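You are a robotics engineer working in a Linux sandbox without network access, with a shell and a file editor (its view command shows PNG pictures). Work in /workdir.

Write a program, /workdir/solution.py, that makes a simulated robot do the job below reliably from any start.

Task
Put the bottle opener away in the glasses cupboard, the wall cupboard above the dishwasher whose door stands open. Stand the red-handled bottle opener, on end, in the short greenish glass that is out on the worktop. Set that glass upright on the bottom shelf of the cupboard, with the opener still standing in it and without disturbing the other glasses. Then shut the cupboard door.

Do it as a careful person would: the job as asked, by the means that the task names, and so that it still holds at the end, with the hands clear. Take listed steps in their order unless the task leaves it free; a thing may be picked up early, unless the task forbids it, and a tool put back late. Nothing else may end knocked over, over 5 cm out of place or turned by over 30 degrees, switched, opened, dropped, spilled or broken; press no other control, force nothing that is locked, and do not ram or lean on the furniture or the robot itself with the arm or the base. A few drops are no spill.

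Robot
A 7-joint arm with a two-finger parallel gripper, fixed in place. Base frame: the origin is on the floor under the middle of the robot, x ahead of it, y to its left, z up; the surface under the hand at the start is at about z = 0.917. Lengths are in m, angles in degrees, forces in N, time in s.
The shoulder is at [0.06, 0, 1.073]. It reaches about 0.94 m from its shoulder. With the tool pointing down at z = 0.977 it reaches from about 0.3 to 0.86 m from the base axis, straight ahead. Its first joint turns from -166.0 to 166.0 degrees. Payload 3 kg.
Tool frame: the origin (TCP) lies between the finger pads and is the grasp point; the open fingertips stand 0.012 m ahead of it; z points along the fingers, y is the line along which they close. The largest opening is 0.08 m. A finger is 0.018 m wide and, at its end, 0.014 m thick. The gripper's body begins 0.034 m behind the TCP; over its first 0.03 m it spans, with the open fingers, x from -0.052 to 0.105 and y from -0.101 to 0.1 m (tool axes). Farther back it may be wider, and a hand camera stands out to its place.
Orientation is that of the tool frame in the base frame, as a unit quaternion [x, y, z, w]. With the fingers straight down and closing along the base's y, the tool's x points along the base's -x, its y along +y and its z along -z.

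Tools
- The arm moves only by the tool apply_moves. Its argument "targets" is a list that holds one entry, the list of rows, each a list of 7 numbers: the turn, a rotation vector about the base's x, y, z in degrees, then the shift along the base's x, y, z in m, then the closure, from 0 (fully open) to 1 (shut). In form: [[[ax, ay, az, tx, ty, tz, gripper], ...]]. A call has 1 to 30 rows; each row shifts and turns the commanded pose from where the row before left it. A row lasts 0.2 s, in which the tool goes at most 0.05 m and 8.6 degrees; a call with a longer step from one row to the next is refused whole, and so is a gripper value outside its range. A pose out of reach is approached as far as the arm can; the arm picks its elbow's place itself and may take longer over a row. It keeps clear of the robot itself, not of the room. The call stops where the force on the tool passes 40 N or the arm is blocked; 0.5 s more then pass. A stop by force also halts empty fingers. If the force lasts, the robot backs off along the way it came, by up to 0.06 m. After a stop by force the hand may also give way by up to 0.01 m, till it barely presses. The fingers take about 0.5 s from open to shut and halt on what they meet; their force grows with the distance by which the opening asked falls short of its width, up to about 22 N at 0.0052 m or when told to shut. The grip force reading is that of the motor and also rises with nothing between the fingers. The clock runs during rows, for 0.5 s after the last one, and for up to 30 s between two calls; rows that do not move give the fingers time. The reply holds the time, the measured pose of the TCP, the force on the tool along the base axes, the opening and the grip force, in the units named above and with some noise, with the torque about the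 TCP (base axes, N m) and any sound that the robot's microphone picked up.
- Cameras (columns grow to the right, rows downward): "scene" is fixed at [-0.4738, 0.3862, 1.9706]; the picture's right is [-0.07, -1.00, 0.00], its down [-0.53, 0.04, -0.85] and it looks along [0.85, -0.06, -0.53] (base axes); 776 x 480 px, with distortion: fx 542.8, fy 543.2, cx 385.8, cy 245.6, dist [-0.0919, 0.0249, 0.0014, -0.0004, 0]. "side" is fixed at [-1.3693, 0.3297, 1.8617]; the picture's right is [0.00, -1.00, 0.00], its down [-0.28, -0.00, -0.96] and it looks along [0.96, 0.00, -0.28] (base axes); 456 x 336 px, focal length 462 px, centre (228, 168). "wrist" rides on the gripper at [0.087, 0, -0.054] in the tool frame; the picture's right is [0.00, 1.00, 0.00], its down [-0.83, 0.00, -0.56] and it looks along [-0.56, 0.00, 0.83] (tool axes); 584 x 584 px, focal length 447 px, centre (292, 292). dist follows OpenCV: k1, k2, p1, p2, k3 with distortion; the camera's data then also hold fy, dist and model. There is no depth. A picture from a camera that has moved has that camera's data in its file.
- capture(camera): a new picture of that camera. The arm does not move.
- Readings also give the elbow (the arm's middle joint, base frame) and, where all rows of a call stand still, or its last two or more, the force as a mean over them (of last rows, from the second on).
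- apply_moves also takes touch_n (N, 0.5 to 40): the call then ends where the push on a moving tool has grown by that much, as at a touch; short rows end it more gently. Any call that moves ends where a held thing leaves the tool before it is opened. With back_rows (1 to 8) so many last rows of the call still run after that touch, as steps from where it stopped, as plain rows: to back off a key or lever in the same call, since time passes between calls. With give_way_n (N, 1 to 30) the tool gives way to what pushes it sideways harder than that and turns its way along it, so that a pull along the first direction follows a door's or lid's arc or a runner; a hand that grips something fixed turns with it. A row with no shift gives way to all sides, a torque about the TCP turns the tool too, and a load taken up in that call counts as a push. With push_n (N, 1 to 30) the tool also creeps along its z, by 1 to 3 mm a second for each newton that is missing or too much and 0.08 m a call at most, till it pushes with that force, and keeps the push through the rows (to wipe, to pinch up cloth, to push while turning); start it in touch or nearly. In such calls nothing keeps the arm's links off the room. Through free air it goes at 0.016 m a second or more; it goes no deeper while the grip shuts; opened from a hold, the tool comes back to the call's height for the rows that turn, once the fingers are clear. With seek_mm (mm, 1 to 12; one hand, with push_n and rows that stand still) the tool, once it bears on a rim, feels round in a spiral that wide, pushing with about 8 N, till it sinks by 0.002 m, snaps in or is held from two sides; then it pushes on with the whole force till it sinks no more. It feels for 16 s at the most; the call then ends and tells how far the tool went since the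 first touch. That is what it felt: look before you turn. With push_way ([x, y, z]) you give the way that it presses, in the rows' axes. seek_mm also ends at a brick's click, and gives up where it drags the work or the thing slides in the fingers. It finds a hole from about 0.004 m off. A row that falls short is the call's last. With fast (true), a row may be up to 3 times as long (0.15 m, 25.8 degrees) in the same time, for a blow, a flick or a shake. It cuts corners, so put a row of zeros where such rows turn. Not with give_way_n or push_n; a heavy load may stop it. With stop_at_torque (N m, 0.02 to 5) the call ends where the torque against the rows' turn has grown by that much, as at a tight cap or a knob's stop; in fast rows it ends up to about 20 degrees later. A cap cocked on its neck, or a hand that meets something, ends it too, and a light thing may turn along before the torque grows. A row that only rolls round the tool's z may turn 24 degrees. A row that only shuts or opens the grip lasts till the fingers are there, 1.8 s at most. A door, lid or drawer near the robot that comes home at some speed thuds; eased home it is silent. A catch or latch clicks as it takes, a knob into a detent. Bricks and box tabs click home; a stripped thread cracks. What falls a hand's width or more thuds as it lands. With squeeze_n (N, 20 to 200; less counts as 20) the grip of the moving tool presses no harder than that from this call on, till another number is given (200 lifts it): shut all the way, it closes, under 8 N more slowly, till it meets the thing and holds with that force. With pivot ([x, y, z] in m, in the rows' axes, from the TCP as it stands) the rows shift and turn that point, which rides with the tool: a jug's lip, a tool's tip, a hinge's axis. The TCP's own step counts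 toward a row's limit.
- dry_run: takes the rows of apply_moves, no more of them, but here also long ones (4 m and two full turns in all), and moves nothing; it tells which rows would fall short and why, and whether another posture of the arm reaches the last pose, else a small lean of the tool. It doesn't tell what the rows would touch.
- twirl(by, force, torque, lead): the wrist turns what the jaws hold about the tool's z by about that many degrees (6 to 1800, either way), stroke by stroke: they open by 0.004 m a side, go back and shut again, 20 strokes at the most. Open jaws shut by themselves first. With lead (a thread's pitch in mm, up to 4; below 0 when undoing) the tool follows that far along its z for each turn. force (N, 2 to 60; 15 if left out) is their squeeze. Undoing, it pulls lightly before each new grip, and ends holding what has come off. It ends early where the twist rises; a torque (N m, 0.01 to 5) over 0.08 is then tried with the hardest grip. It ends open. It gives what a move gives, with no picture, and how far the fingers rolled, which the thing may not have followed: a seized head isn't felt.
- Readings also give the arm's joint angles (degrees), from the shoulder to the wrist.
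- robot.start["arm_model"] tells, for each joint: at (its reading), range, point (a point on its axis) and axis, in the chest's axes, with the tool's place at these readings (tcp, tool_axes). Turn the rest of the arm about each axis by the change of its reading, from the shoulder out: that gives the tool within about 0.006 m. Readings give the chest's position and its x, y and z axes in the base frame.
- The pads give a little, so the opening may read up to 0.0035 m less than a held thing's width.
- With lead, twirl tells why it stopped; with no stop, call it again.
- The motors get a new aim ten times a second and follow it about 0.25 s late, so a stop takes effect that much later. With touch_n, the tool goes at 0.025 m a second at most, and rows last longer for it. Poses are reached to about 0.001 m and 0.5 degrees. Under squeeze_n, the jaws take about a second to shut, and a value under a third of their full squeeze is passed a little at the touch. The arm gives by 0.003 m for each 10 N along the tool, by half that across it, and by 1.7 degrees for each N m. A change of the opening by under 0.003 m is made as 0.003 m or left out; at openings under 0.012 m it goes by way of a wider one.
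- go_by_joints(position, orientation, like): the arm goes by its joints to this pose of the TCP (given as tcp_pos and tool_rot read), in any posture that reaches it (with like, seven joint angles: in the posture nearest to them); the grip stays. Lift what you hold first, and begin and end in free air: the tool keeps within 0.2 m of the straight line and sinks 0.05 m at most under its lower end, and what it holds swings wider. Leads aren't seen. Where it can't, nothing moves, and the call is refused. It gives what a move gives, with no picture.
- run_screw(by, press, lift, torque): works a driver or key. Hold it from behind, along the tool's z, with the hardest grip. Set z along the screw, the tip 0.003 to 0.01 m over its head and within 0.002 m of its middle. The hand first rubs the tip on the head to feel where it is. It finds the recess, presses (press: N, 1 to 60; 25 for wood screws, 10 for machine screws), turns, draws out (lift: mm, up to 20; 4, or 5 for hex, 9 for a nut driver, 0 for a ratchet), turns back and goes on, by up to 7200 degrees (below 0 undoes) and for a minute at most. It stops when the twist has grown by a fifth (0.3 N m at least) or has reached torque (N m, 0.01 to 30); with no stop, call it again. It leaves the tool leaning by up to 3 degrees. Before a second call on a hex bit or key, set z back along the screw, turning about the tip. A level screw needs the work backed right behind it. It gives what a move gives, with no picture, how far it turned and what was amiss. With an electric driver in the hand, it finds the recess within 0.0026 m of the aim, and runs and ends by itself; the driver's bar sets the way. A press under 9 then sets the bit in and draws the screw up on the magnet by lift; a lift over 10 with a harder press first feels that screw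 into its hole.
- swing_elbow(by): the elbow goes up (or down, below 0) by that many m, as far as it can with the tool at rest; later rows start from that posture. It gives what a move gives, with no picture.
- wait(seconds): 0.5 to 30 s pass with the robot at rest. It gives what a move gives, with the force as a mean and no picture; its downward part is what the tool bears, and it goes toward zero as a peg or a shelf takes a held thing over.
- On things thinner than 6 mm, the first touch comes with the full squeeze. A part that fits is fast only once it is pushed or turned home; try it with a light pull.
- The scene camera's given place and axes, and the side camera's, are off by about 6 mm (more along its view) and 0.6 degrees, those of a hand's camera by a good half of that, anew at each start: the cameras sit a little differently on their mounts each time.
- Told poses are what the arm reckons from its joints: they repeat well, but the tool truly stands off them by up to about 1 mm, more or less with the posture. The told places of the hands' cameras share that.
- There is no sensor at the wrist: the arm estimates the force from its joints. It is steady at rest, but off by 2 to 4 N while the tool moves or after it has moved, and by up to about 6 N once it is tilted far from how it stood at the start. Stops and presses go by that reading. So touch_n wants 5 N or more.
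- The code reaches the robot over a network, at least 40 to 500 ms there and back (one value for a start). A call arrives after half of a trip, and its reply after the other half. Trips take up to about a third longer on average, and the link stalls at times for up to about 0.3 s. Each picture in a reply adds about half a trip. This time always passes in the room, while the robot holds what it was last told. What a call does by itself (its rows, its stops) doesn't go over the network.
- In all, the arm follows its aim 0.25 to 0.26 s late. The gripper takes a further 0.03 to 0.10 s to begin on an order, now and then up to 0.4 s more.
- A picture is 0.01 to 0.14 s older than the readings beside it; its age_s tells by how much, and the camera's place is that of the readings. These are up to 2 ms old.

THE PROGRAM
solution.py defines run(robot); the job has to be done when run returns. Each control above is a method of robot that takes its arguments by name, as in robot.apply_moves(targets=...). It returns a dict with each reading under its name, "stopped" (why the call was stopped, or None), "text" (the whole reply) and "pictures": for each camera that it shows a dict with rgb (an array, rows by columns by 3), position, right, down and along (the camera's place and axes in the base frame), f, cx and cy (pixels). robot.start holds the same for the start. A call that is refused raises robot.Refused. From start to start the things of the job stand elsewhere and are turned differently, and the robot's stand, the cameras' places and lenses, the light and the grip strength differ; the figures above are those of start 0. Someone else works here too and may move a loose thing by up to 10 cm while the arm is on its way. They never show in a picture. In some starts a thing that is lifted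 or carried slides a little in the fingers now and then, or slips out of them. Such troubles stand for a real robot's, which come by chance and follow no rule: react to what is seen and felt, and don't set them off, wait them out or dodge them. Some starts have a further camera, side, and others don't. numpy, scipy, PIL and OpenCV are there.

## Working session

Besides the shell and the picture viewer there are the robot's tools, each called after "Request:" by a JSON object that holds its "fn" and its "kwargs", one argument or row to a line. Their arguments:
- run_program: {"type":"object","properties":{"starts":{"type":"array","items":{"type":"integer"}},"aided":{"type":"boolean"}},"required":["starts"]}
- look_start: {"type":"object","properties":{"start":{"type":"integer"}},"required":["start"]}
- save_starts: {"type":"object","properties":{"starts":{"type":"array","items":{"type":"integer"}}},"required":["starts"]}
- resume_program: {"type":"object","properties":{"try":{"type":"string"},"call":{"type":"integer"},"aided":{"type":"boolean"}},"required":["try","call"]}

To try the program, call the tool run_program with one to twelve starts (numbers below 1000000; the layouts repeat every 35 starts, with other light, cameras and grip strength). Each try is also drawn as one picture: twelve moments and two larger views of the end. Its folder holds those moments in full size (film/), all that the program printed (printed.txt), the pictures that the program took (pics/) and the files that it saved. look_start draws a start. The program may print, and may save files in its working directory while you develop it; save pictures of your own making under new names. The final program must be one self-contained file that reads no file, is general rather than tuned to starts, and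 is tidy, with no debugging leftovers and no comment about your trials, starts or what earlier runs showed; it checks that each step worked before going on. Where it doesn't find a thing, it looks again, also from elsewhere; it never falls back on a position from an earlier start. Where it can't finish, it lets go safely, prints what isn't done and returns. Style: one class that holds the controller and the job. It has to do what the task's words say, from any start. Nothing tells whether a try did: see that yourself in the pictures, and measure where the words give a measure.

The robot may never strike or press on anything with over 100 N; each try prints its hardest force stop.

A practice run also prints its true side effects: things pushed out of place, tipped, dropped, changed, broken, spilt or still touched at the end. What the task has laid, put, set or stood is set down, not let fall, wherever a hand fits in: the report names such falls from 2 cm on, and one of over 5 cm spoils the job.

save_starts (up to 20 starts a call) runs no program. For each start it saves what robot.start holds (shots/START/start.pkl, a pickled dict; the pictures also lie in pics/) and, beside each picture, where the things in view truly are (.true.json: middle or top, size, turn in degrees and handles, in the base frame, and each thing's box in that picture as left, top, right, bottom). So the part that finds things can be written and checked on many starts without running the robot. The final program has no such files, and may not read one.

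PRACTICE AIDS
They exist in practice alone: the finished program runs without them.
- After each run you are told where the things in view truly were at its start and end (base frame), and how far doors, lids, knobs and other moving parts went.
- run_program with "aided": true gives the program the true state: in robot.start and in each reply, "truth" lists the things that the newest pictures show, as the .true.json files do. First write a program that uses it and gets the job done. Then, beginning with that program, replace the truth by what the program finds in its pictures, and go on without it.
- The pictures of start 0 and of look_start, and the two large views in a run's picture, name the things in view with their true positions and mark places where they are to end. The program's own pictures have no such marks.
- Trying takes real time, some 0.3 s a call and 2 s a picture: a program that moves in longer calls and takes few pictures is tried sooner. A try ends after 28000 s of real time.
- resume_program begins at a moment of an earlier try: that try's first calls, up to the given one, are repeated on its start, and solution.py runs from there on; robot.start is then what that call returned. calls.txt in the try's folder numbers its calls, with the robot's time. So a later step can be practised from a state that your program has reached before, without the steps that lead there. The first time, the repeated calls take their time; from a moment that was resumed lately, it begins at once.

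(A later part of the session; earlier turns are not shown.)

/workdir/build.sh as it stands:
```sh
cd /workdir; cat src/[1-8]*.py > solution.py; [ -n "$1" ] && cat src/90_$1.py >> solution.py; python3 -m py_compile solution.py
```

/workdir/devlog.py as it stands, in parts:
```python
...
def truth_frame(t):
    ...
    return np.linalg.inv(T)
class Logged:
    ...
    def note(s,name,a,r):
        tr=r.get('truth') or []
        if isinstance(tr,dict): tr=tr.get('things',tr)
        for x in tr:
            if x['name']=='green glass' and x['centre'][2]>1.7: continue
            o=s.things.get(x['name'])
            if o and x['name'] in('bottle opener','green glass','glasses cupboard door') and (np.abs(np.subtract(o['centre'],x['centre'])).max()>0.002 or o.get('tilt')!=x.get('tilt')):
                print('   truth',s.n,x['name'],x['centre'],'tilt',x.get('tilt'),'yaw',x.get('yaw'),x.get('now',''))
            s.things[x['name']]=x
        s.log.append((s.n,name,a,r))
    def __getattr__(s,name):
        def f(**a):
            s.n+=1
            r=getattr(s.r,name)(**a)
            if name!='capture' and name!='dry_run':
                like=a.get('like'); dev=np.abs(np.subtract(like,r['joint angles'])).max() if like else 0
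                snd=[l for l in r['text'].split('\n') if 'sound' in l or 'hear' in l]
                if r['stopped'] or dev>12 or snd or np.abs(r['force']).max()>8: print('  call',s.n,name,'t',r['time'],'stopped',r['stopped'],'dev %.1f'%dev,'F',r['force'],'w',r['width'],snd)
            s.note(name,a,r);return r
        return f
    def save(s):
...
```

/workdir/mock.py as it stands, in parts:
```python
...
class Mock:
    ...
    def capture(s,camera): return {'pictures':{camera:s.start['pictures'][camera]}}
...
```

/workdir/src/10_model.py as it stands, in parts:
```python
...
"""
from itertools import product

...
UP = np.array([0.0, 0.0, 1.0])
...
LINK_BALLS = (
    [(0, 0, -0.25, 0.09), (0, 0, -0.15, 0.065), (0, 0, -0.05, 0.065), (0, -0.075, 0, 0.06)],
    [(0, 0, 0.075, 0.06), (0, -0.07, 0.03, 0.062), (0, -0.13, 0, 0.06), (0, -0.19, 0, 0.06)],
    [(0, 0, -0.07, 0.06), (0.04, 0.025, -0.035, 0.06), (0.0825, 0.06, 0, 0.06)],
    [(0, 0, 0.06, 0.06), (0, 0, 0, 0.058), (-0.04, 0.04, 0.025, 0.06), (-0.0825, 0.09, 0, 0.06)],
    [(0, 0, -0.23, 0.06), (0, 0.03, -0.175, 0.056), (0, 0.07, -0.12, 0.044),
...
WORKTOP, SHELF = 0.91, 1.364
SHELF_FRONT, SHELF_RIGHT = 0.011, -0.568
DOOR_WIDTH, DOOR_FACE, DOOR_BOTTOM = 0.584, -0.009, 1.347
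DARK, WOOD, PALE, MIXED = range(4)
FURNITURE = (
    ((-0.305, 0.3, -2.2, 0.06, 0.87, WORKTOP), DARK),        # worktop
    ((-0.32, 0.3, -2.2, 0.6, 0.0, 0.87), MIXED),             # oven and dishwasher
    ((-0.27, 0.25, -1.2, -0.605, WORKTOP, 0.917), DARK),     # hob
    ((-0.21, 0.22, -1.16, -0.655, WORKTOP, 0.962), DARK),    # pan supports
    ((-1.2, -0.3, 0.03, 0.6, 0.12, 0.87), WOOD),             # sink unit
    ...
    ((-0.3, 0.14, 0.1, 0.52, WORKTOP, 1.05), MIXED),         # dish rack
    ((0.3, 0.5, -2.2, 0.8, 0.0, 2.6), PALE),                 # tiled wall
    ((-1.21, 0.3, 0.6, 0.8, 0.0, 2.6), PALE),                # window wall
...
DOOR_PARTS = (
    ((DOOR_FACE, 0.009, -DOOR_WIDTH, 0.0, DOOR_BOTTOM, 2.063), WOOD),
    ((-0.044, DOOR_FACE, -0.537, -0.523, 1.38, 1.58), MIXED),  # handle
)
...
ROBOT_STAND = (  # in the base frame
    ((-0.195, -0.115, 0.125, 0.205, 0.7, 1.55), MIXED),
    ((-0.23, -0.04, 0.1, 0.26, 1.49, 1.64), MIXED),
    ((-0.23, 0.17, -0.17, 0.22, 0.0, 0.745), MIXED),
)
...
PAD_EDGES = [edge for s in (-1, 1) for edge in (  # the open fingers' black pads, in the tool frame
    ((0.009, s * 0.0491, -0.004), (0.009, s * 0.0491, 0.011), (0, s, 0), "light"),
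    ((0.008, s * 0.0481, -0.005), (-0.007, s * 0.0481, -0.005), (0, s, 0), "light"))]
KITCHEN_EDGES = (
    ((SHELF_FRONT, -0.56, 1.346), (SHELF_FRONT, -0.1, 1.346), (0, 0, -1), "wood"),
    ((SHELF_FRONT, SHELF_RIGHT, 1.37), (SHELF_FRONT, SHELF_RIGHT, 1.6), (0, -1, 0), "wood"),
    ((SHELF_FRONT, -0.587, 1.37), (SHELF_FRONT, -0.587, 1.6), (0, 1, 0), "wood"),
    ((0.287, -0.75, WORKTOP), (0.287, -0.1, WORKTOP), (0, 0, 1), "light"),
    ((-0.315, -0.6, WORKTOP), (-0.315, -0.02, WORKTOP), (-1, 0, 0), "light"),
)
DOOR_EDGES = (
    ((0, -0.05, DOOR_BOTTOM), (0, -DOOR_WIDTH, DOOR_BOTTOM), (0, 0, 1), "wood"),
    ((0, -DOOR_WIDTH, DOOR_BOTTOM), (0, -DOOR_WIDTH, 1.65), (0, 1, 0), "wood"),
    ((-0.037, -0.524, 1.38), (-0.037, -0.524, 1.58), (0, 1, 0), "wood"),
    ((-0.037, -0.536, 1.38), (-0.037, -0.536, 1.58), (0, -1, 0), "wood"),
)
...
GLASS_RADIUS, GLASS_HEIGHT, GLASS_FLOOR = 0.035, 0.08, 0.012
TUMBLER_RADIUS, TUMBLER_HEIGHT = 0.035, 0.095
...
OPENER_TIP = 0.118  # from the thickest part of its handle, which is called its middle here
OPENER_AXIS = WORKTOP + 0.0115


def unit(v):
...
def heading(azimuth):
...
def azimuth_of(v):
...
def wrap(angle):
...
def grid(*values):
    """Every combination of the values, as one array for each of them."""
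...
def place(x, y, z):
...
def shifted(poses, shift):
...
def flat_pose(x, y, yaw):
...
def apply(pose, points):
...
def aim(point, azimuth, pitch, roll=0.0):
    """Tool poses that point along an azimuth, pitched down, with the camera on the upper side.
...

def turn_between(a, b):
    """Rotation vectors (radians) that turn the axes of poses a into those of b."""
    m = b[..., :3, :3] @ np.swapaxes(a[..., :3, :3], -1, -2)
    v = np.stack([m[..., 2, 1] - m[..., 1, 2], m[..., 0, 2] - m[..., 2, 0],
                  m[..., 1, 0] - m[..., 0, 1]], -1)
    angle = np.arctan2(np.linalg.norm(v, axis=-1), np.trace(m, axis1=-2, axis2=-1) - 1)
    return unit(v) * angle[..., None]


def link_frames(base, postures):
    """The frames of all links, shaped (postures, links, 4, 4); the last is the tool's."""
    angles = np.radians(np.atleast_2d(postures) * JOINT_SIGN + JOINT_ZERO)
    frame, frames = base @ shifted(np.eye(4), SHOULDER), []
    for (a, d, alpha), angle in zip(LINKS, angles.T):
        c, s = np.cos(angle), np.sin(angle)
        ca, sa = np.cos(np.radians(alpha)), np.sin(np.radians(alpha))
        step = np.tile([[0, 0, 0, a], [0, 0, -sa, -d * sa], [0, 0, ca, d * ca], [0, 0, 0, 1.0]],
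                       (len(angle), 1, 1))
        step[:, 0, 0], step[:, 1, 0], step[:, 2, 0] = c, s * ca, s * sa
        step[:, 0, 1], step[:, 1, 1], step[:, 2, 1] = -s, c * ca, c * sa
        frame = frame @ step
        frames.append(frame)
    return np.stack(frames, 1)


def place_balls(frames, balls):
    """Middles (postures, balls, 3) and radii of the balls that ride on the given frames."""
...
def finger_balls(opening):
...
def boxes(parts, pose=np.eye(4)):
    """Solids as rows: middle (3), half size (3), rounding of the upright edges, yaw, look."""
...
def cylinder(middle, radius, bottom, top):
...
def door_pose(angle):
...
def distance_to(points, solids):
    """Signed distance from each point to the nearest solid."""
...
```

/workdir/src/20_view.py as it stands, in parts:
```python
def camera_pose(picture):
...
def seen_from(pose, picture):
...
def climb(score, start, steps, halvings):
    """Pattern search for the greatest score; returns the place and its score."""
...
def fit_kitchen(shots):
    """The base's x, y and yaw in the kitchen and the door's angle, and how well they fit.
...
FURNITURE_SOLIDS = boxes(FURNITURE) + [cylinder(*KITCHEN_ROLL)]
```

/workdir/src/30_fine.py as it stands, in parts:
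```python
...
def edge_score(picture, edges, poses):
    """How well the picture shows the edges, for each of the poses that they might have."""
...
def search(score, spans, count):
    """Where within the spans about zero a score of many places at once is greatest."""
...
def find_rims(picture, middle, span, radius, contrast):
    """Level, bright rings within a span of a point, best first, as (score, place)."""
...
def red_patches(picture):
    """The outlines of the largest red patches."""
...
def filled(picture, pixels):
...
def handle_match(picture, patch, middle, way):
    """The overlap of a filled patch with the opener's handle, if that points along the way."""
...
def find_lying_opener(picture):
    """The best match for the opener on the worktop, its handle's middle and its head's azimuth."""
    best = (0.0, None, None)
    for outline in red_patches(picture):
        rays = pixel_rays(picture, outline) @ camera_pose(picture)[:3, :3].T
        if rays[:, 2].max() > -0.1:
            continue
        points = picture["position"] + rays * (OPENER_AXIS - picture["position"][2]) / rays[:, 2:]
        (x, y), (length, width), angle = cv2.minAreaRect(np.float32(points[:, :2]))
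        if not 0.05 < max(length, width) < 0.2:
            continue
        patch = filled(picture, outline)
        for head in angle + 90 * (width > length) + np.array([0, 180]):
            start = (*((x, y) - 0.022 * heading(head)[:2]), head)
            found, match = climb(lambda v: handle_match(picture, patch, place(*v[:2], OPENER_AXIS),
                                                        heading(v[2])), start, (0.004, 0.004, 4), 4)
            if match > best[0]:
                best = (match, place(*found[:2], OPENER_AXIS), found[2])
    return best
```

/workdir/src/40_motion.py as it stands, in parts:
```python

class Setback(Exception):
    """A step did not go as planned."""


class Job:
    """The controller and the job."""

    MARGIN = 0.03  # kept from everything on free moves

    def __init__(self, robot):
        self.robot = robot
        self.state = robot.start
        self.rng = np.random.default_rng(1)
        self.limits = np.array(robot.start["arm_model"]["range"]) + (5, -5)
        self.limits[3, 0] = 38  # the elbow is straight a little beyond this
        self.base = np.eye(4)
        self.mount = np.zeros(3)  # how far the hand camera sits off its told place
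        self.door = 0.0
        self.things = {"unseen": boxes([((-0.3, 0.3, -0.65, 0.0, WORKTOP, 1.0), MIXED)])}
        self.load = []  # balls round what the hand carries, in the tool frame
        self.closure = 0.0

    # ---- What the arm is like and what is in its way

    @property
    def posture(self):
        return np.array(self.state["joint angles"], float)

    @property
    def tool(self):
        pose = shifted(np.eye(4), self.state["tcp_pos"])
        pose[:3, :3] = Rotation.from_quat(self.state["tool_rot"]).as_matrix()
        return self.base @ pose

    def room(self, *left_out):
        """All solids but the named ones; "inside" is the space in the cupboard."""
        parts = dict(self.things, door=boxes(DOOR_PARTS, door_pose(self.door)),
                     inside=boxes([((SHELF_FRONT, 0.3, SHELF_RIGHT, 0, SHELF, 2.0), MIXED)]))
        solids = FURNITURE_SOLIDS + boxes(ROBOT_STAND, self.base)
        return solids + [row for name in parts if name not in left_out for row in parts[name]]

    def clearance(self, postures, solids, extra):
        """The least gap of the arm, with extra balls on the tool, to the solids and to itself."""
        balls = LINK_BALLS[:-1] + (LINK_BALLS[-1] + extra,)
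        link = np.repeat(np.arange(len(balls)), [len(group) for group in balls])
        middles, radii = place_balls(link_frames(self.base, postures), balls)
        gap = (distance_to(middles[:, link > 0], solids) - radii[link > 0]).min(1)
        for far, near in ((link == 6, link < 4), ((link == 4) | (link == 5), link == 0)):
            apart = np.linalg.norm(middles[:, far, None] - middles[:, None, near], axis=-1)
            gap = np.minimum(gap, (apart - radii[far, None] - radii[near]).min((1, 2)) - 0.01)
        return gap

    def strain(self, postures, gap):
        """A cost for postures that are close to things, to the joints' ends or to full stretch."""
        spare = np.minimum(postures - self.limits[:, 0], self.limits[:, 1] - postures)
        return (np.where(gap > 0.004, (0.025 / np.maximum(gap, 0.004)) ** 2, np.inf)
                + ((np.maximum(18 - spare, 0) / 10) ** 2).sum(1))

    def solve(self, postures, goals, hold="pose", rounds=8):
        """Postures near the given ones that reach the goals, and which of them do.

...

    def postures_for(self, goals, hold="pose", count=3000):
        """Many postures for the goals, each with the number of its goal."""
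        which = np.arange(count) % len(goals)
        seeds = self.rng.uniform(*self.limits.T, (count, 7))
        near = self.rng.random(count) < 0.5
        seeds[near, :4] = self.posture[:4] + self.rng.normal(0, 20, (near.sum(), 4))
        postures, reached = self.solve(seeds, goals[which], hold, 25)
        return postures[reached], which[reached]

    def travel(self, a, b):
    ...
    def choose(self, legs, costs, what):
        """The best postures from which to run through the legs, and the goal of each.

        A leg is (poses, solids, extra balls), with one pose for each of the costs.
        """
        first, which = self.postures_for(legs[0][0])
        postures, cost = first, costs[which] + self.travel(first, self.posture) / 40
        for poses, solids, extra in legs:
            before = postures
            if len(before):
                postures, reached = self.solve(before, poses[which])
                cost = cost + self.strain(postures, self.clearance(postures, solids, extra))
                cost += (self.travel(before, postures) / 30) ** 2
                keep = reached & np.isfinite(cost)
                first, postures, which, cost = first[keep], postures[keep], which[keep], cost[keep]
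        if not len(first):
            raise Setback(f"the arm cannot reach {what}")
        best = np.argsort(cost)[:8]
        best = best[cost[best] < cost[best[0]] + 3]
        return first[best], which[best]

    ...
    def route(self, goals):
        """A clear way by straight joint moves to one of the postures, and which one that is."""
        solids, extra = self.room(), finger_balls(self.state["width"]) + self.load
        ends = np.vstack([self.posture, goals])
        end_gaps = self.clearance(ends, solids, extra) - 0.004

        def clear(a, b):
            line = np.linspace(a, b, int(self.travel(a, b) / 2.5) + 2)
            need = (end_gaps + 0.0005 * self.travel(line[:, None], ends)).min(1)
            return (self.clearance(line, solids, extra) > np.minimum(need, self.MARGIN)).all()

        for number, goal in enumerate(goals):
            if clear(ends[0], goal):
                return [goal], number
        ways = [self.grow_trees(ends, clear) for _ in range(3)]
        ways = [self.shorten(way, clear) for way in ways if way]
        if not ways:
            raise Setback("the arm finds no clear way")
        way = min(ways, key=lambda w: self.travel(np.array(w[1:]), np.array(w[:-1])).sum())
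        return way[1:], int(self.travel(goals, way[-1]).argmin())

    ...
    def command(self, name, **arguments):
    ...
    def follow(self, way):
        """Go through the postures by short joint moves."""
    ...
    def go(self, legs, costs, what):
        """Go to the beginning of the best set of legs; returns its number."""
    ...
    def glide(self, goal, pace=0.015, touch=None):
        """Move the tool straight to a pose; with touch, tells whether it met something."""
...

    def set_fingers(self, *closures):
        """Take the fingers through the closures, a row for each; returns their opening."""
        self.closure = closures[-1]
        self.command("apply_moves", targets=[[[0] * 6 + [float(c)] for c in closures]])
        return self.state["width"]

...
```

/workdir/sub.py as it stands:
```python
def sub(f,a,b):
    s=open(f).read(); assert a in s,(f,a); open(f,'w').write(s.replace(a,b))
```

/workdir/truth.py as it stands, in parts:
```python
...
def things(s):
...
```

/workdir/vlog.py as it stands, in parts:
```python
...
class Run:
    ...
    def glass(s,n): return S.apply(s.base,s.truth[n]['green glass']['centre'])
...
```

```bash
cd /workdir; export OMP_NUM_THREADS=1 OPENBLAS_NUM_THREADS=1; python3 - <<'E'
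from sub import sub
f='src/10_model.py'
sub(f,'((SHELF_FRONT, -0.56, 1.346), (SHELF_FRONT, -0.1, 1.346),','((SHELF_FRONT, -0.56, 1.3485), (SHELF_FRONT, -0.1, 1.3485),')
sub(f,'((SHELF_FRONT, -0.587, 1.37), (SHELF_FRONT, -0.587, 1.6)','((SHELF_FRONT, -0.585, 1.37), (SHELF_FRONT, -0.585, 1.6)')
sub(f,'((0.287, -0.75, WORKTOP), (0.287, -0.1, WORKTOP)','((0.312, -0.75, WORKTOP), (0.312, -0.1, WORKTOP)')
sub(f,'((-0.315, -0.6, WORKTOP), (-0.315, -0.02, WORKTOP)','((-0.292, -0.6, WORKTOP), (-0.292, -0.02, WORKTOP)')
sub(f,'((-0.305, 0.3, -2.2, 0.06, 0.87, WORKTOP), DARK),        # worktop','((-0.294, 0.32, -2.2, 0.06, 0.87, WORKTOP), DARK),       # worktop')
sub(f,'((0.3, 0.5, -2.2, 0.8, 0.0, 2.6), PALE),                 # tiled wall','((0.312, 0.5, -2.2, 0.8, 0.0, 2.6), PALE),               # tiled wall')
sub(f,'''OPENER_AXIS = WORKTOP + 0.0115
''','''OPENER_BALLS = ((-0.008, 0.015), (0.015, 0.014), (0.04, 0.013), (0.065, 0.014), (0.097, 0.023))
OPENER_AXIS = WORKTOP + 0.0115
LOOKOUTS = ((-0.04, -0.38), (-0.04, -0.18), (-0.04, -0.58), (0.13, -0.35), (-0.18, -0.35))

# How the glass is held: the grip's height over its foot, and its foot's over the shelf.
GRIP_HEIGHT, LIFT = 0.052, 0.022
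''')
sub(f,'''def turn_between(a, b):''','''def side_grasp(foot, azimuth, pitch):
    """Tool poses that hold the glass from the side, with the gripper's body clear of its rim."""
    p = np.radians(pitch)
    short = GLASS_RADIUS * np.cos(p) + (GLASS_HEIGHT - GRIP_HEIGHT) * np.sin(p) - 0.031
    poses = aim(foot + GRIP_HEIGHT * UP, azimuth, pitch)
    return shifted(poses, -poses[..., :3, 2] * short[..., None])


def turn_between(a, b):''')
sub(f,'''def link_frames(base, postures):''','''def alike(a, b, distance, angle):
    return (np.linalg.norm(a[:3, 3] - b[:3, 3]) < distance
            and np.linalg.norm(turn_between(a, b)) < np.radians(angle))


def link_frames(base, postures):''')
f='src/30_fine.py'
sub(f,'''    """The best match for the opener on the worktop, its handle's middle and its head's azimuth."""''','''    """The best match for the opener on the worktop, its middle and the way to its head."""''')
sub(f,'''best = (match, place(*found[:2], OPENER_AXIS), found[2])''','''best = (match, place(*found[:2], OPENER_AXIS), heading(found[2]))''')
open(f,'a').write('''

def find_standing_opener(picture, foot):
    """The best match for the opener in a glass with its foot there, and the azimuth of its lean."""
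    def match(patch, lean, tilt, off):
        way = -unit(UP + np.tan(np.radians(tilt)) * heading(lean))
        at_rim = foot + GLASS_HEIGHT * UP + min(abs(off), 0.027) * heading(lean)
        middle = at_rim - way * ((GLASS_HEIGHT - GLASS_FLOOR) / way[2] + OPENER_TIP)
        return handle_match(picture, patch, middle, way) * (abs(tilt) < 42)

    best = (0.0, None)
    for outline in red_patches(picture):
        patch = filled(picture, outline)
        start = max(grid(range(0, 360, 15), (14, 24, 34), [0.023]).T, key=lambda v: match(patch, *v))
        found, score = climb(lambda v: match(patch, *v), start, (8, 5, 0.003), 2)
        if score > best[0]:
            best = (score, found[0])
    return best


def find_held_opener(picture, middle, way):
    """The same as for a lying opener, for one between the fingers, in the tool frame."""
    def pose(x, z, angle):
        return middle + (x, 0, z), Rotation.from_euler("y", angle, degrees=True).apply(way)

    def match(patch, x, z, angle):
        change = np.hypot(x, z) / 0.5 + abs(angle) / 1000
        return handle_match(picture, patch, *pose(x, z, angle)) - change

    best = (0.0, None, None)
    for outline, angle in product(red_patches(picture), (0, 20, 45, 70)):
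        patch = filled(picture, outline)
        found, score = climb(lambda v: match(patch, *v), (0, 0, angle), (0.003, 0.003, 6), 3)
        if score > best[0]:
            best = (score, *pose(*found))
    return best
''')
f='src/40_motion.py'
s=open(f).read()
a=s.index('    def __init__');b=s.index('    # ---- What the arm is like')
s=s[:a]+'''    def __init__(self, robot):
        self.robot = robot
        self.state = robot.start
        self.rng = np.random.default_rng(1)
        self.limits = np.array(robot.start["arm_model"]["range"]) + (5, -5)
        self.limits[3, 0] = 36  # the elbow is straight a little beyond this
        self.closure = 0.0
        self.margin = 0.07  # kept from everything on free moves
        self.base = np.eye(4)
        self.camera = np.linalg.inv(self.tool) @ camera_pose(robot.start["pictures"]["wrist"])
        self.door = None
        self.tumblers = None
        self.glass = None  # the middle of its foot
        self.lean = None  # the azimuth to which the opener leans in the glass
        self.opener = None  # its middle and the way to its head, as it lies
        self.grip = None  # the same in the tool frame, while it is held
        self.way_back = None  # the postures by which the glass has come, while it is held
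        self.undone = [STAND, SHELVE, SHUT]

'''+s[b:]
a=s.index('    def room(');b=s.index('    def clearance')
s=s[:a]+'''    @property
    def hand(self):
        """Balls round the fingers and the opener in them."""
        balls = finger_balls(self.state["width"])
        if self.grip:
            balls += [(*(self.grip[0] + along * self.grip[1]), r) for along, r in OPENER_BALLS]
        return balls

    def room(self, *left_out):
        """All solids but the named ones; "inside" is the space in the cupboard."""
        parts = {"door": boxes(DOOR_PARTS, door_pose(self.door)),
                 "inside": boxes([((SHELF_FRONT, 0.3, SHELF_RIGHT, 0, SHELF, 2.0), MIXED)]),
                 "tumblers": [cylinder(foot, TUMBLER_RADIUS, SHELF, SHELF + TUMBLER_HEIGHT)
                              for foot in self.tumblers or []]}
        if self.glass is None:
            parts["glass"] = boxes([((-0.3, 0.3, -0.65, 0.0, WORKTOP, 1.06), MIXED)])
        else:
            level = self.glass[2]
            parts["glass"] = [cylinder(self.glass, GLASS_RADIUS, level, level + GLASS_HEIGHT)]
            if self.lean is not None:
                butt = self.glass + 0.038 * heading(self.lean)
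                parts["glass"].append(cylinder(butt, 0.028, level + GLASS_HEIGHT, level + 0.15))
        if self.opener:
            pose = flat_pose(*self.opener[0][:2], azimuth_of(self.opener[1]))
            parts["opener"] = boxes([((-0.022, OPENER_TIP, -0.02, 0.02, WORKTOP, 0.933), MIXED)], pose)
        solids = FURNITURE_SOLIDS + boxes(ROBOT_STAND, self.base)
        return solids + [row for name in parts if name not in left_out for row in parts[name]]

'''+s[b:]
s=s.replace('solids, extra = self.room(), finger_balls(self.state["width"]) + self.load','solids, extra = self.room(), self.hand').replace('self.MARGIN','self.margin').replace('''    MARGIN = 0.03  # kept from everything on free moves

''','')
s=s.replace('first, which = self.postures_for(legs[0][0])','first, which = self.postures_for(legs[0][0])').replace('hold="pose", count=3000','hold="pose", count=6000')
a=s.index('    def set_fingers')
s=s[:a]+'''    def creep(self, goal):
        """Glide slowly to a pose, where nothing should be in the way."""
        for _ in range(3):
            if not self.glide(goal, 0.004, touch=7):
                return
        raise Setback("something is in the hand's way")

    def set_fingers(self, *closures):
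        """Take the fingers through the closures, a row for each; returns their opening."""
        self.closure = closures[-1]
        self.command("apply_moves", targets=[[[0] * 6 + [float(c)] for c in closures]])
        return self.state["width"]

    def set_down(self, pose):
        """Lower what is held till it rests; tells whether it does so at about that pose."""
        for _ in range(3):
            if not self.glide(shifted(pose, -0.007 * UP), 0.003, touch=6):
                return False
            if self.tool[2, 3] < pose[2, 3] + 0.004:
                break
        return self.tool[2, 3] < pose[2, 3] + 0.018

    def release(self):
        """Open the fingers, slowly at first."""
        held = 1 - self.state["width"] / 0.08
        if self.set_fingers(*np.maximum(held - np.array([0, 0.05, 0.1, 0.2, 0.4, 1, 1]), 0)) < 0.075:
            raise Setback("the fingers do not open")
        self.grip = self.way_back = None

    def draw_back(self, distance, rise):
        """Take the hand back from where its fingers point, and up."""
        self.glide(shifted(self.tool, rise * UP - distance * self.tool[:3, 2] * (1, 1, 0)), 0.01)

    # ---- Looking

    def picture(self):
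        """A picture of the hand camera, with the camera's place in the kitchen."""
        picture = self.robot.capture(camera="wrist")["pictures"]["wrist"]
        return seen_from(self.tool @ self.camera, picture)

    def look_at(self, point, distance, dips, azimuths=range(0, 360, 15)):
        """A picture of a point from about that far, looking down by one of the dips."""
        azimuth, dip, roll, scale = grid(azimuths, dips, range(0, 360, 30), (1, 0.85, 1.2))
        views = aim(point, azimuth, dip) @ flat_pose(0, 0, roll)
        views = shifted(views, -views[:, :3, 2] * (distance * scale)[:, None])
        self.go([(views @ np.linalg.inv(self.camera), self.room(), self.hand)],
                np.abs(dip - dips[0]) / 10 + (scale != 1), "a place to look from")
        return self.picture()

    def look_round(self, near):
        """Pictures of the worktop with the spot that each shows, first where a thing last was."""
        spots = [place(x, y, WORKTOP) for x, y in LOOKOUTS]
        if near is not None:
            yield self.picture(), near
            self.draw_back(0.04, np.clip(1.1 - self.tool[2, 3], 0, 0.12))
            spots.insert(0, near)
        for dips, spot in product(((75, 60), (50, 40)), spots):
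            with suppress(Setback):
                yield self.look_at(spot, 0.36, dips), spot
'''
s=s.replace('''

class Setback''','''
STAND = "stand the bottle opener in the green glass"
SHELVE = "set that glass on the bottom shelf"
SHUT = "shut the cupboard door"


class Setback''')
open(f,'w').write(s)
sub('src/10_model.py','from itertools import product','from contextlib import suppress\nfrom itertools import product')
E
cat > src/45_find.py <<'E'

    def calibrate_camera(self):
        """Correct the hand camera's told place by where it sees the open fingers."""
        picture = self.robot.start["pictures"]["wrist"]
        for _ in range(3):
            seen = seen_from(self.camera, picture)
            off, score = search(lambda *v: edge_score(seen, PAD_EDGES, shifted(np.eye(4), place(*v))),
                                (0.015,) * 3, 25)
            if score > 2.4:
                self.camera = shifted(self.camera, -off)
                return
            self.set_fingers(0, 0, 0)
            picture = self.picture()
        raise Setback("the hand camera does not show the fingers")

    def find_kitchen_roughly(self):
        """Fit the furniture to the pictures of all cameras, to a few centimetres."""
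        pictures, shots = self.robot.start["pictures"], []
        for _ in range(4):
            frames = link_frames(np.eye(4), self.posture)
            middles, radii = place_balls(frames, LINK_BALLS[:-1] + (LINK_BALLS[-1] + self.hand,))
            shots += [(picture, (middles[0], radii + 0.005)) for picture in pictures.values()]
            (*stand, door), score = fit_kitchen(shots)
            if score > 0.18:
                self.base, self.door = flat_pose(*stand), door
                return
            self.glide(self.tool @ flat_pose(0, 0, 35))
            pictures = {name: self.robot.capture(camera=name)["pictures"][name] for name in pictures}
        raise Setback("the cupboard is not to be seen")

    def survey(self):
        """Fit the kitchen to a few millimetres, and find the door and the glasses on the shelf."""
        pictures = []
        for distance in (0.38, 0.3, 0.45):
            pictures += [self.look_at((0.03, -0.46, 1.38), distance, (28, 22, 34), (0, 10, 20, 30)),
                         self.look_at(place(*LOOKOUTS[0], WORKTOP), distance + 0.04, (75, 60))]

            def errors(x, y, yaw):
                return flat_pose(x, y - 0.45, yaw) @ flat_pose(0, 0.45, 0)

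            error, score = search(
                lambda *v: sum(edge_score(p, KITCHEN_EDGES, errors(*v)) for p in pictures),
                (0.06, 0.06, 6), 27)
            mend = np.linalg.inv(errors(*error))
            sides = sum(edge_score(p, KITCHEN_EDGES[1:3], errors(*error)[None])[0] for p in pictures)
            if score > 2 and sides > 0.3:
                break
        else:
            raise Setback("the cupboard's edges are not to be seen")
        self.base, self.margin = mend @ self.base, 0.03
        self.find_door((0, 15, -15), range(60, 135, 15))
        picture = self.look_at((0.1, -0.38, 1.45), 0.3, (30, 24, 36), (0, 10, 20, 30))
        rims = find_rims(picture, place(0.15, -0.3, SHELF + TUMBLER_HEIGHT), 0.27, TUMBLER_RADIUS, 0.3)
        self.tumblers = [rim for score, rim in rims if score > 0.22 and 0.045 < rim[0] < 0.26]

    def find_door(self, dips, azimuths):
        """Measure the door's angle, looking at its free edge from one of those directions."""
        angles = np.arange(-3, 108, 0.25)
        for distance in (0.33, 0.42, 0.26):
            corner = apply(door_pose(self.door), (0, -0.5, 1.42))
            picture = self.look_at(corner, distance, dips, azimuths)
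            scores = edge_score(picture, DOOR_EDGES, door_pose(angles))
            if scores.max() > 0.55:
                self.door = angles[scores.argmax()]
                return
        raise Setback("the cupboard door is not to be seen")

    def see_glass(self, picture, near, span):
        """Tell whether the glass stands within a span of a spot; note it, and the opener in it."""
        for score, rim in find_rims(picture, near + GLASS_HEIGHT * UP, span, GLASS_RADIUS - 0.001, 0.6):
            needed = 0.22 if span < 0.03 else 0.33
            if score > needed and rim[0] > -0.29 and distance_to(rim - 0.03 * UP, FURNITURE_SOLIDS) > 0.02:
                self.glass = rim - GLASS_HEIGHT * UP
                match, lean = (0, None) if self.grip else find_standing_opener(picture, self.glass)
                self.lean = lean if match > 0.7 else None
                return True
        return False

    def find_glass(self):
        for picture, spot in self.look_round(self.glass):
            if self.see_glass(picture, spot, 0.3):
                return
            self.glass = None
        raise Setback("the green glass is not to be seen standing on the worktop")

    def find_opener(self):
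        near = self.opener[0] if self.opener else self.glass
        for picture, _ in self.look_round(near):
            match, *opener = find_lying_opener(picture)
            if match > 0.75:
                self.opener = opener
                return
        raise Setback("the bottle opener is not to be seen lying on the worktop")

    def check_grip(self):
        """See how the opener sits between the fingers."""
        match, *grip = find_held_opener(seen_from(self.camera, self.picture()), *self.grip)
        if match < 0.6 or not 0.008 < self.state["width"] < 0.03:
            raise Setback("the opener is not held as it should be")
        self.grip = grip

    def home_in(self, plan, find, what):
        """Go to a thing and look again, till it is where it was planned for; returns the poses."""
        for _ in range(4):
            number = self.go(*plan(), what)
            find()
            poses = [leg[0][number] for leg in plan()[0]]
            if alike(self.tool, poses[0], 0.02, 10):
                return poses
        raise Setback(f"{what} does not stay in its place")
E
cat > src/50_job.py <<'E'

    # ---- The opener

    def pick_opener(self):
        """Take the opener near its butt; where there is no room for that, move it first."""
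        along, flip, slant, roll = grid((0, 0.025, 0.05), (0, 180), (20, 12, 4, -3, -18), (0, -12, 12))
        awkward = (along > 0) | (flip > 0) | (slant < -3)

        def plan():
            middle, way = self.opener
            grasps = aim(middle + along[:, None] * way + 0.005 * UP, azimuth_of(-way) + flip,
                         90 + slant, roll)
            return ([(shifted(grasps, 0.065 * UP), self.room(), finger_balls(0.08)),
                     (grasps, self.room("opener"), [])],
                    (20 - slant) / 4 + np.abs(roll) / 4 + 30 * awkward)

        self.find_opener()
        hover, grasp = self.home_in(plan, self.find_opener, "the opener")
        self.set_fingers(0.36)
        self.glide(shifted(grasp, 0.05 * UP))
        self.creep(shifted(grasp, 0.008 * UP))
        if self.glide(grasp, 0.002, touch=6):
            self.glide(shifted(self.tool, 0.002 * UP))
        if not 0.008 < self.set_fingers(0.5, 0.6, 0.7, 0.8, 1, 1, 1) < 0.03:
            raise Setback("the fingers missed the opener")
        middle, way = self.opener
        to_tool = np.linalg.inv(self.tool)
        self.grip = apply(to_tool, middle) * (1, 0, 1), unit(to_tool[:3, :3] @ way * (1, 0, 1))
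        self.opener = None
        self.glide(shifted(grasp, 0.085 * UP), 0.008)

    def lay_opener(self):
        """Lay the opener down on a free part of the worktop."""
        middle, way = self.grip
        x, y, azimuth = grid((-0.14, -0.04), (-0.45, -0.35, -0.25, -0.15), range(0, 360, 30))
        downs = aim(place(x, y, OPENER_AXIS), azimuth, 90 - np.degrees(np.arctan(way[2] / way[0])))
        downs = shifted(downs, -downs[:, :3, :3] @ middle)
        room = distance_to(place(x, y, WORKTOP + 0.05), self.room("opener")[len(FURNITURE):])
        number = self.go([(shifted(downs, 0.06 * UP), self.room(), self.hand), (downs, self.room(), [])],
                         np.maximum(0.2 - room, 0) * 100, "a free part of the worktop")
        self.glide(shifted(downs[number], 0.03 * UP))
        if not self.set_down(downs[number]):
            self.set_down(shifted(self.tool, -0.02 * UP))
        self.opener = apply(self.tool, middle), self.tool[:3, :3] @ way
        self.set_fingers(0.7, 0.6, 0.5, 0.36)
        self.glide(shifted(self.tool, 0.03 * UP))
        self.release()
        self.draw_back(0, 0.04)

    def stand_opener(self):
        """Lower the opener head first into the glass, leaning away from the hand, and let go."""
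        carry = azimuth_of(self.plan_carry()[0][:3, 2])
        azimuth, lean = grid(range(-100, 101, 10), (13, 20))
        back = -heading(azimuth)

        def plan():
            middle, way = self.grip
            tips = self.glass + GLASS_FLOOR * UP + back * lean[:, None] * 0.0005
            downs = aim(tips, azimuth, np.degrees(np.arctan2(way[2], -way[0])) + lean)
            downs = shifted(downs, -downs[:, :3, :3] @ (middle + OPENER_TIP * way))
            overs = shifted(downs, (GLASS_HEIGHT + 0.015) * UP)
            return ([(shifted(overs, 0.115 * back), self.room(), self.hand),
                     (overs, self.room("glass"), self.hand), (downs, self.room(), []),
                     (shifted(downs, 0.07 * back + 0.04 * UP), self.room(), [])],
                    np.abs(wrap(azimuth - carry)) / 25 + (lean - 13) / 3)

        def look():
            self.check_grip()
            self.find_glass()

        _, over, down, away = self.home_in(plan, look, "the glass")
        self.glide(over)
        self.glide(shifted(down, 0.07 * UP))
        if not self.set_down(down):
            self.glide(over)
            raise Setback("the opener did not come to rest in the glass")
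        self.release()
        self.glide(away, 0.01)

    # ---- The glass

    def plan_carry(self):
        """The glass's grasp, the postures from before it to over the shelf, and its pose there."""
        x, y, azimuth, pitch = grid((0.092, 0.082, 0.068, 0.055, 0.045, 0.037),
                                    np.arange(-0.47, -0.385, 0.01), (-10, 0, 10, 20, 30), (8, 14, 20, 26))
        room, fingers = self.room("inside", "glass", "opener"), finger_balls(0.066)
        spots = side_grasp(place(x, y, SHELF), azimuth, pitch)
        overs = shifted(spots, LIFT * UP)
        postures, which = self.postures_for(overs, count=9000)
        downs, reached = self.solve(postures, spots[which])
        cost = self.strain(downs, self.clearance(downs, room, finger_balls(0.08)))
        cost += self.strain(postures, self.clearance(postures, room, []))
        cost += (0.092 - x[which]) / 0.003 + np.abs(pitch[which] - 14) / 6
        taken = distance_to(place(x, y, SHELF + 0.07), room) < GLASS_RADIUS + 0.015
        cost[~reached | taken[which] & (x[which] > 0.06)] = np.inf

        fronts = shifted(overs, -heading(azimuth) * ((x + 0.12) / np.cos(np.radians(azimuth)))[:, None])
        lows = aim(place(-0.125, self.rng.uniform(-0.55, -0.35, len(x)), 1.06), azimuth, pitch)
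        lifts = aim(self.glass + (GRIP_HEIGHT + 0.035) * UP, azimuth, pitch)
        poses = [pose for a, b, count in ((overs, fronts, 4), (fronts, lows, 5), (lows, lifts, 4))
                 for pose in np.linspace(a, b, count + 1)[1:]] + [shifted(lifts, -0.035 * UP)]
        stations = [(pose, lambda q: self.clearance(q, room, fingers)) for pose in poses]
        paths, which, cost = self.trace(postures, which, cost, stations, "tilt")

        grasps = link_frames(self.base, paths[:, -1])[:, -1]
        azimuths = azimuth_of(grasps[:, :3, 2])
        hovers, reached = self.solve(paths[:, -1], shifted(grasps, 0.03 * UP - 0.09 * heading(azimuths)))
        cost += self.strain(hovers, self.clearance(hovers, room, finger_balls(0.08)))
        cost += (self.travel(hovers, paths[:, -1]) / 30) ** 2 + np.where(reached, 0, np.inf)
        if self.lean is not None:
            cost += (np.maximum(np.abs(wrap(azimuths - self.lean)) - 60, 0) / 15) ** 2
        best = cost.argmin()
        if not np.isfinite(cost[best]):
            raise Setback("the arm cannot reach the glass")
        return grasps[best], np.vstack([hovers[best], paths[best, -2::-1]]), spots[which[best]]

    def shelve_glass(self):
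        """Take the glass from the side, carry it upright to the shelf and set it down."""
        for _ in range(4):
            grasp, way, spot = self.plan_carry()
            planned = self.glass
            self.follow(self.route(way[:1])[0])
            self.find_glass()
            if self.lean is None:
                raise Setback("the opener is not in the glass")
            if (np.linalg.norm(self.glass - planned) < 0.02
                    and self.travel(self.posture, way[0]) < 20):
                break
        else:
            raise Setback("the glass does not stay in its place")
        self.take_glass(azimuth_of(grasp[:3, 2]), np.degrees(np.arcsin(-grasp[2, 2])))
        foot = apply(np.linalg.inv(self.tool), self.glass)
        self.glide(shifted(self.tool, 0.035 * UP), 0.007)
        self.glass = None
        for number, posture in enumerate(way[2:], 2):
            self.way_back.append(self.posture)
            self.follow([posture])
            if self.state["width"] < 0.05:
                raise Setback("the glass slipped out of the fingers")
            if number == len(way) - 5:
                self.check_glass(foot)
        if not self.set_down(spot):
            raise Setback("the glass did not come to rest on the shelf")
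        self.glass = place(*apply(self.tool, foot)[:2], SHELF)
        self.release()
        self.draw_back(0.06, 0.004)
        self.draw_back(0.08, 0.02)

    def take_glass(self, azimuth, pitch):
        grasp = side_grasp(self.glass, azimuth, pitch)
        self.glide(shifted(grasp, -0.06 * heading(azimuth)), 0.01)
        for _ in range(3):
            self.glide(grasp, 0.006)
            if not self.see_glass(self.picture(), self.glass, 0.02):
                raise Setback("the glass is not between the fingers")
            grasp = side_grasp(self.glass, azimuth, pitch)
            if alike(self.tool, grasp, 0.0035, 3):
                break
        if not 0.06 < self.set_fingers(0.08, 0.16, 0.24, 0.32, 0.5, 1, 1) < 0.075:
            raise Setback("the fingers missed the glass")
        self.way_back = []

    def check_glass(self, foot):
        """Make sure that the glass has not slid far in the fingers and still holds the opener."""
        picture, foot = self.picture(), apply(self.tool, foot)
        feet = [foot - sag * UP for sag in np.arange(0, 0.025, 0.002)]
        score, rim = max((find_rims(picture, f + GLASS_HEIGHT * UP, 0.008, GLASS_RADIUS - 0.001, 0.4)[0]
                          for f in feet), key=lambda found: found[0])
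        seen = rim - GLASS_HEIGHT * UP
        if score < 0.15 or foot[2] - seen[2] > LIFT / 2:
            raise Setback("the glass has slid in the fingers")
        if find_standing_opener(picture, seen)[0] < 0.55:
            raise Setback("the opener is no longer in the glass")

    def return_glass(self):
        """Take the glass back the way it came and set it down on the worktop."""
        while self.way_back:
            self.follow(self.way_back[-1:])
            self.way_back.pop()
        self.set_down(shifted(self.tool, (WORKTOP + GRIP_HEIGHT - self.tool[2, 3]) * UP))
        self.glass = place(*self.tool[:2, 3], WORKTOP)
        self.release()
        self.draw_back(0.09, 0.01)

    def check_shelf(self):
        """Make sure that the glass stands on the shelf with the opener in it."""
        picture = self.picture()
        for dips in ((30, 22), (38, 30), None):
            if self.see_glass(picture, self.glass, 0.05) and self.lean is not None:
                return
            if dips:
                picture = self.look_at(self.glass + GLASS_HEIGHT * UP, 0.26, dips, range(-20, 31, 10))
        raise Setback("the glass is not to be seen on the shelf with the opener in it")

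    def push_glass_in(self):
        """Slide the glass farther in with the fingertips, which reach farther than the grip."""
        depth, height, pitch = grid((0.092, 0.084, 0.077), (0.024, 0.03, 0.036), (8, 14, 20, 26))
        ends = aim(place(depth - 0.045, self.glass[1], SHELF + height), 0, pitch)
        starts = shifted(ends, place(self.glass[0] - depth - 0.02, 0, 0))
        room = self.room("inside", "glass")
        self.set_fingers(1)
        number = self.go([(shifted(starts, (-0.05, 0, 0.02)), self.room(), self.hand),
                          (starts, room, self.hand), (ends, room, self.hand)],
                         (0.092 - depth) / 0.003 + height / 0.004, "the glass on the shelf")
        self.glide(starts[number])
        self.glide(ends[number], 0.003, touch=10)
        self.glass = place(depth[number], *self.glass[1:])
        self.draw_back(0.11, 0.03)

    # ---- The door

    def push_door(self, force):
        """Push the door to with the shut fingertips near its handle, easing it home."""
        self.set_fingers(1)
        radius, height = grid((0.36, 0.42, 0.47), (1.368, 1.39))
        rest = self.room("door")

        def station(angle, off=0.016):
            door = boxes(DOOR_PARTS, door_pose(angle))
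            points = apply(door_pose(angle), place(DOOR_FACE - off, -radius, height))
            return shifted(np.eye(4), points), lambda q: np.minimum(
                self.clearance(q, rest, self.hand) + 0.003, self.clearance(q, door, []) + 0.01)

        postures, which = self.postures_for(station(self.door, 0.056)[0], "place")
        cost = self.strain(postures, self.clearance(postures, self.room(), self.hand))
        cost += (0.47 - radius[which]) / 0.02 + self.travel(postures, self.posture) / 60
        angles = np.linspace(max(self.door, 1), 0, int(max(self.door, 1) / 5) + 2)
        paths, _, cost = self.trace(postures, which, cost, [station(a) for a in angles], "place", 1500)
        path = paths[cost.argmin()]
        self.follow(self.route(path[:1])[0])
        try:
            for self.door, posture in zip(angles, path[1:]):
                if self.door > 14:
                    self.follow([posture])
                elif self.glide(link_frames(self.base, posture)[0, -1], 0.004, touch=force):
                    break
            else:
                self.glide(shifted(self.tool, (0.018, 0, 0)), 0.003, touch=force)
        finally:
            self.glide(shifted(self.tool, -0.06 * heading(-self.door)))

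    def shut_door(self):
        for force in (12, 22, 32):
            self.push_door(force)
            self.find_door((0, 15, -15), (-30, -20, -40))
            if self.door < 1.2:
                return
        raise Setback("the door does not stay shut")

    # ---- The whole job

    def go_on(self):
        """Do what is left to do."""
        if self.door is None:
            self.calibrate_camera()
            self.find_kitchen_roughly()
        if self.tumblers is None:
            self.survey()
        if self.glass is None or self.glass[2] < SHELF:
            self.find_glass()
            while self.lean is None:
                self.undone = [STAND, SHELVE, SHUT]
                if not self.grip:
                    self.pick_opener()
                self.stand_opener()
                self.find_glass()
                if self.lean is None:
                    raise Setback("the opener does not stand in the glass")
            self.undone = [SHELVE, SHUT]
            self.shelve_glass()
        if SHELVE in self.undone:
            self.check_shelf()
            if self.glass[0] < 0.074:
                self.push_glass_in()
                self.check_shelf()
            self.undone = [SHUT]
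        self.shut_door()
        self.undone = []

    def let_go(self):
        """Put down whatever is held, and take the open hand away from it."""
        if self.grip and self.state["width"] > 0.008:
            self.lay_opener()
        elif self.way_back is not None and self.state["width"] > 0.05:
            self.return_glass()
        elif self.closure:
            self.release()

    def work(self):
        for _ in range(8):
            try:
                self.go_on()
                print("Done: the glass stands in the shut cupboard with the opener in it.")
                return
            except Setback as trouble:
                print(f"Setback: {trouble}.")
            try:
                self.let_go()
            except Setback as trouble:
                print(f"Setback: {trouble}.")
        print("Not done:", "; ".join(self.undone) + ".")


def run(robot):
    Job(robot).work()
E
cat > src/90_dev.py <<'E'


import sys; sys.path.insert(0, '/workdir')
import devlog
run = devlog.instrument(globals())
E
cat >> devlog.py <<'E'

def instrument(G):
    """run() that logs all calls and prints what the vision finds beside the truth"""
    np.set_printoptions(precision=4,suppress=True,linewidth=200)
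    Job=G['Job'];apply=G['apply'];unit=G['unit'];az=G['azimuth_of'];wrap=G['wrap']
    def run(robot):
        import inspect
        robot=Logged(robot);aided='glasses cupboard door' in robot.things
        TB=truth_frame(robot.things) if aided else None
        job=Job(robot);mm=lambda v:(np.array(v)*1000).round(1)
        def tk(p): return apply(job.base,p)
        def opener():
            t=robot.things['bottle opener'];c=tk(t['centre']);w=unit(c-tk(t['handles'][0]));return c-w*.048,w
        def spy(name,show):
            f=G[name]
            def g(*a,**k):
                r=f(*a,**k)
                try: print('   ',robot.n,name,show(r,*a))
                except Exception as e: print('   ',robot.n,name,'?',repr(e))
                return r
            G[name]=g
        def rims(r,pic,middle,span,*a):
            s=[round(float(x[0]),2) for x in r[:3 if middle[2]!=1.364+.095 else 8]]
            if abs(middle[2]-1.459)<1e-6: return [(round(float(a),2),*b[:2].round(3).tolist()) for a,b in r[:7]]
            return (s,r[0][1].round(3),mm(r[0][1]-tk(robot.things['green glass']['centre'])-(0,0,.04)) if aided else '')
        def lying(r,*a):
            if not aided or r[1] is None: return r
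            o,w=opener();return round(r[0],2),mm(r[1]-o),round(float(wrap(az(r[2])-az(w))),1)
        def held(r,pic,m0,w0):
            if r[1] is None: return r
            ang=lambda w:round(float(np.degrees(np.arctan2(w[2],-w[0]))),1);out=[round(r[0],2),'was',mm(m0),ang(w0),'now',mm(r[1]),ang(r[2])]
            if aided: o,w=opener();I=np.linalg.inv(job.tool);out+=['true',mm(apply(I,o)),ang(I[:3,:3]@w)]
            return out
        spy('find_rims',rims);spy('find_lying_opener',lying);spy('find_held_opener',held)
        spy('find_standing_opener',lambda r,*a:(round(r[0],2),r[1],round(float(az(-opener()[1]))) if aided else ''))
        spy('search',lambda r,*a:r);spy('fit_kitchen',lambda r,*a:r)
        def trace(name,after=None):
            f=getattr(job,name)
            def g(*a,**k):
                if not after: print('>',robot.n,name,'t',job.state['time'])
                r=f(*a,**k)
                if after: print('<',robot.n,name,after(r,*a))
                return r
            setattr(job,name,g)
        def frame(*a):
            if not aided: return job.base[:2,3],az(job.base[:3,0]),job.door
            E=job.base@np.linalg.inv(TB);return 'err at shelf',mm(apply(E,(.05,-.45,0))-(.05,-.45,0))[:2],'yaw',az(E[:3,0]).round(2),'door',job.door
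        for n in 'pick_opener lay_opener stand_opener shelve_glass return_glass check_shelf push_glass_in push_door let_go'.split(): trace(n)
        trace('survey',frame);trace('find_kitchen_roughly',frame)
        trace('find_door',lambda *a:(job.door,robot.things['glasses cupboard door']['now'] if aided else ''))
        trace('set_down',lambda r,p:(r,mm(job.tool[:3,3]-p[:3,3])))
        trace('plan_carry',lambda r:('az',az(r[0][:3,2]).round(),'spot',r[2][:3,3].round(3),az(r[2][:3,2]).round(),'pitch',np.degrees(np.arcsin(-r[2][2,2])).round()))
        robot.tag=lambda:'/'.join(f.function for f in inspect.stack()[2:8] if f.function in dir(Job) and f.function not in('picture','work','go_on'))
        try: job.work()
        finally: robot.save()
    return run
E
python3 - <<'E'
from sub import sub
sub('devlog.py',"            s.note(name,a,r);return r","            if name=='capture' and 'tag' in s.__dict__: r['tag']=s.tag()\n            s.note(name,a,r);return r")
sub('devlog.py',"""(np.abs(np.subtract(o['centre'],x['centre'])).max()>0.002 or o.get('tilt')!=x.get('tilt')):
""","""(np.abs(np.subtract(o['centre'],x['centre'])).max()>0.002 or abs((o.get('tilt') or 0)-(x.get('tilt') or 0))>1) and (not .01<r.get('width',0)<.075 or x['name']=='green glass' and (r.get('width',1)<.03 or abs(o['tilt']-x['tilt'])>1)) and name!='capture':
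""")
E
./build.sh dev; echo built
```

```text
built
```

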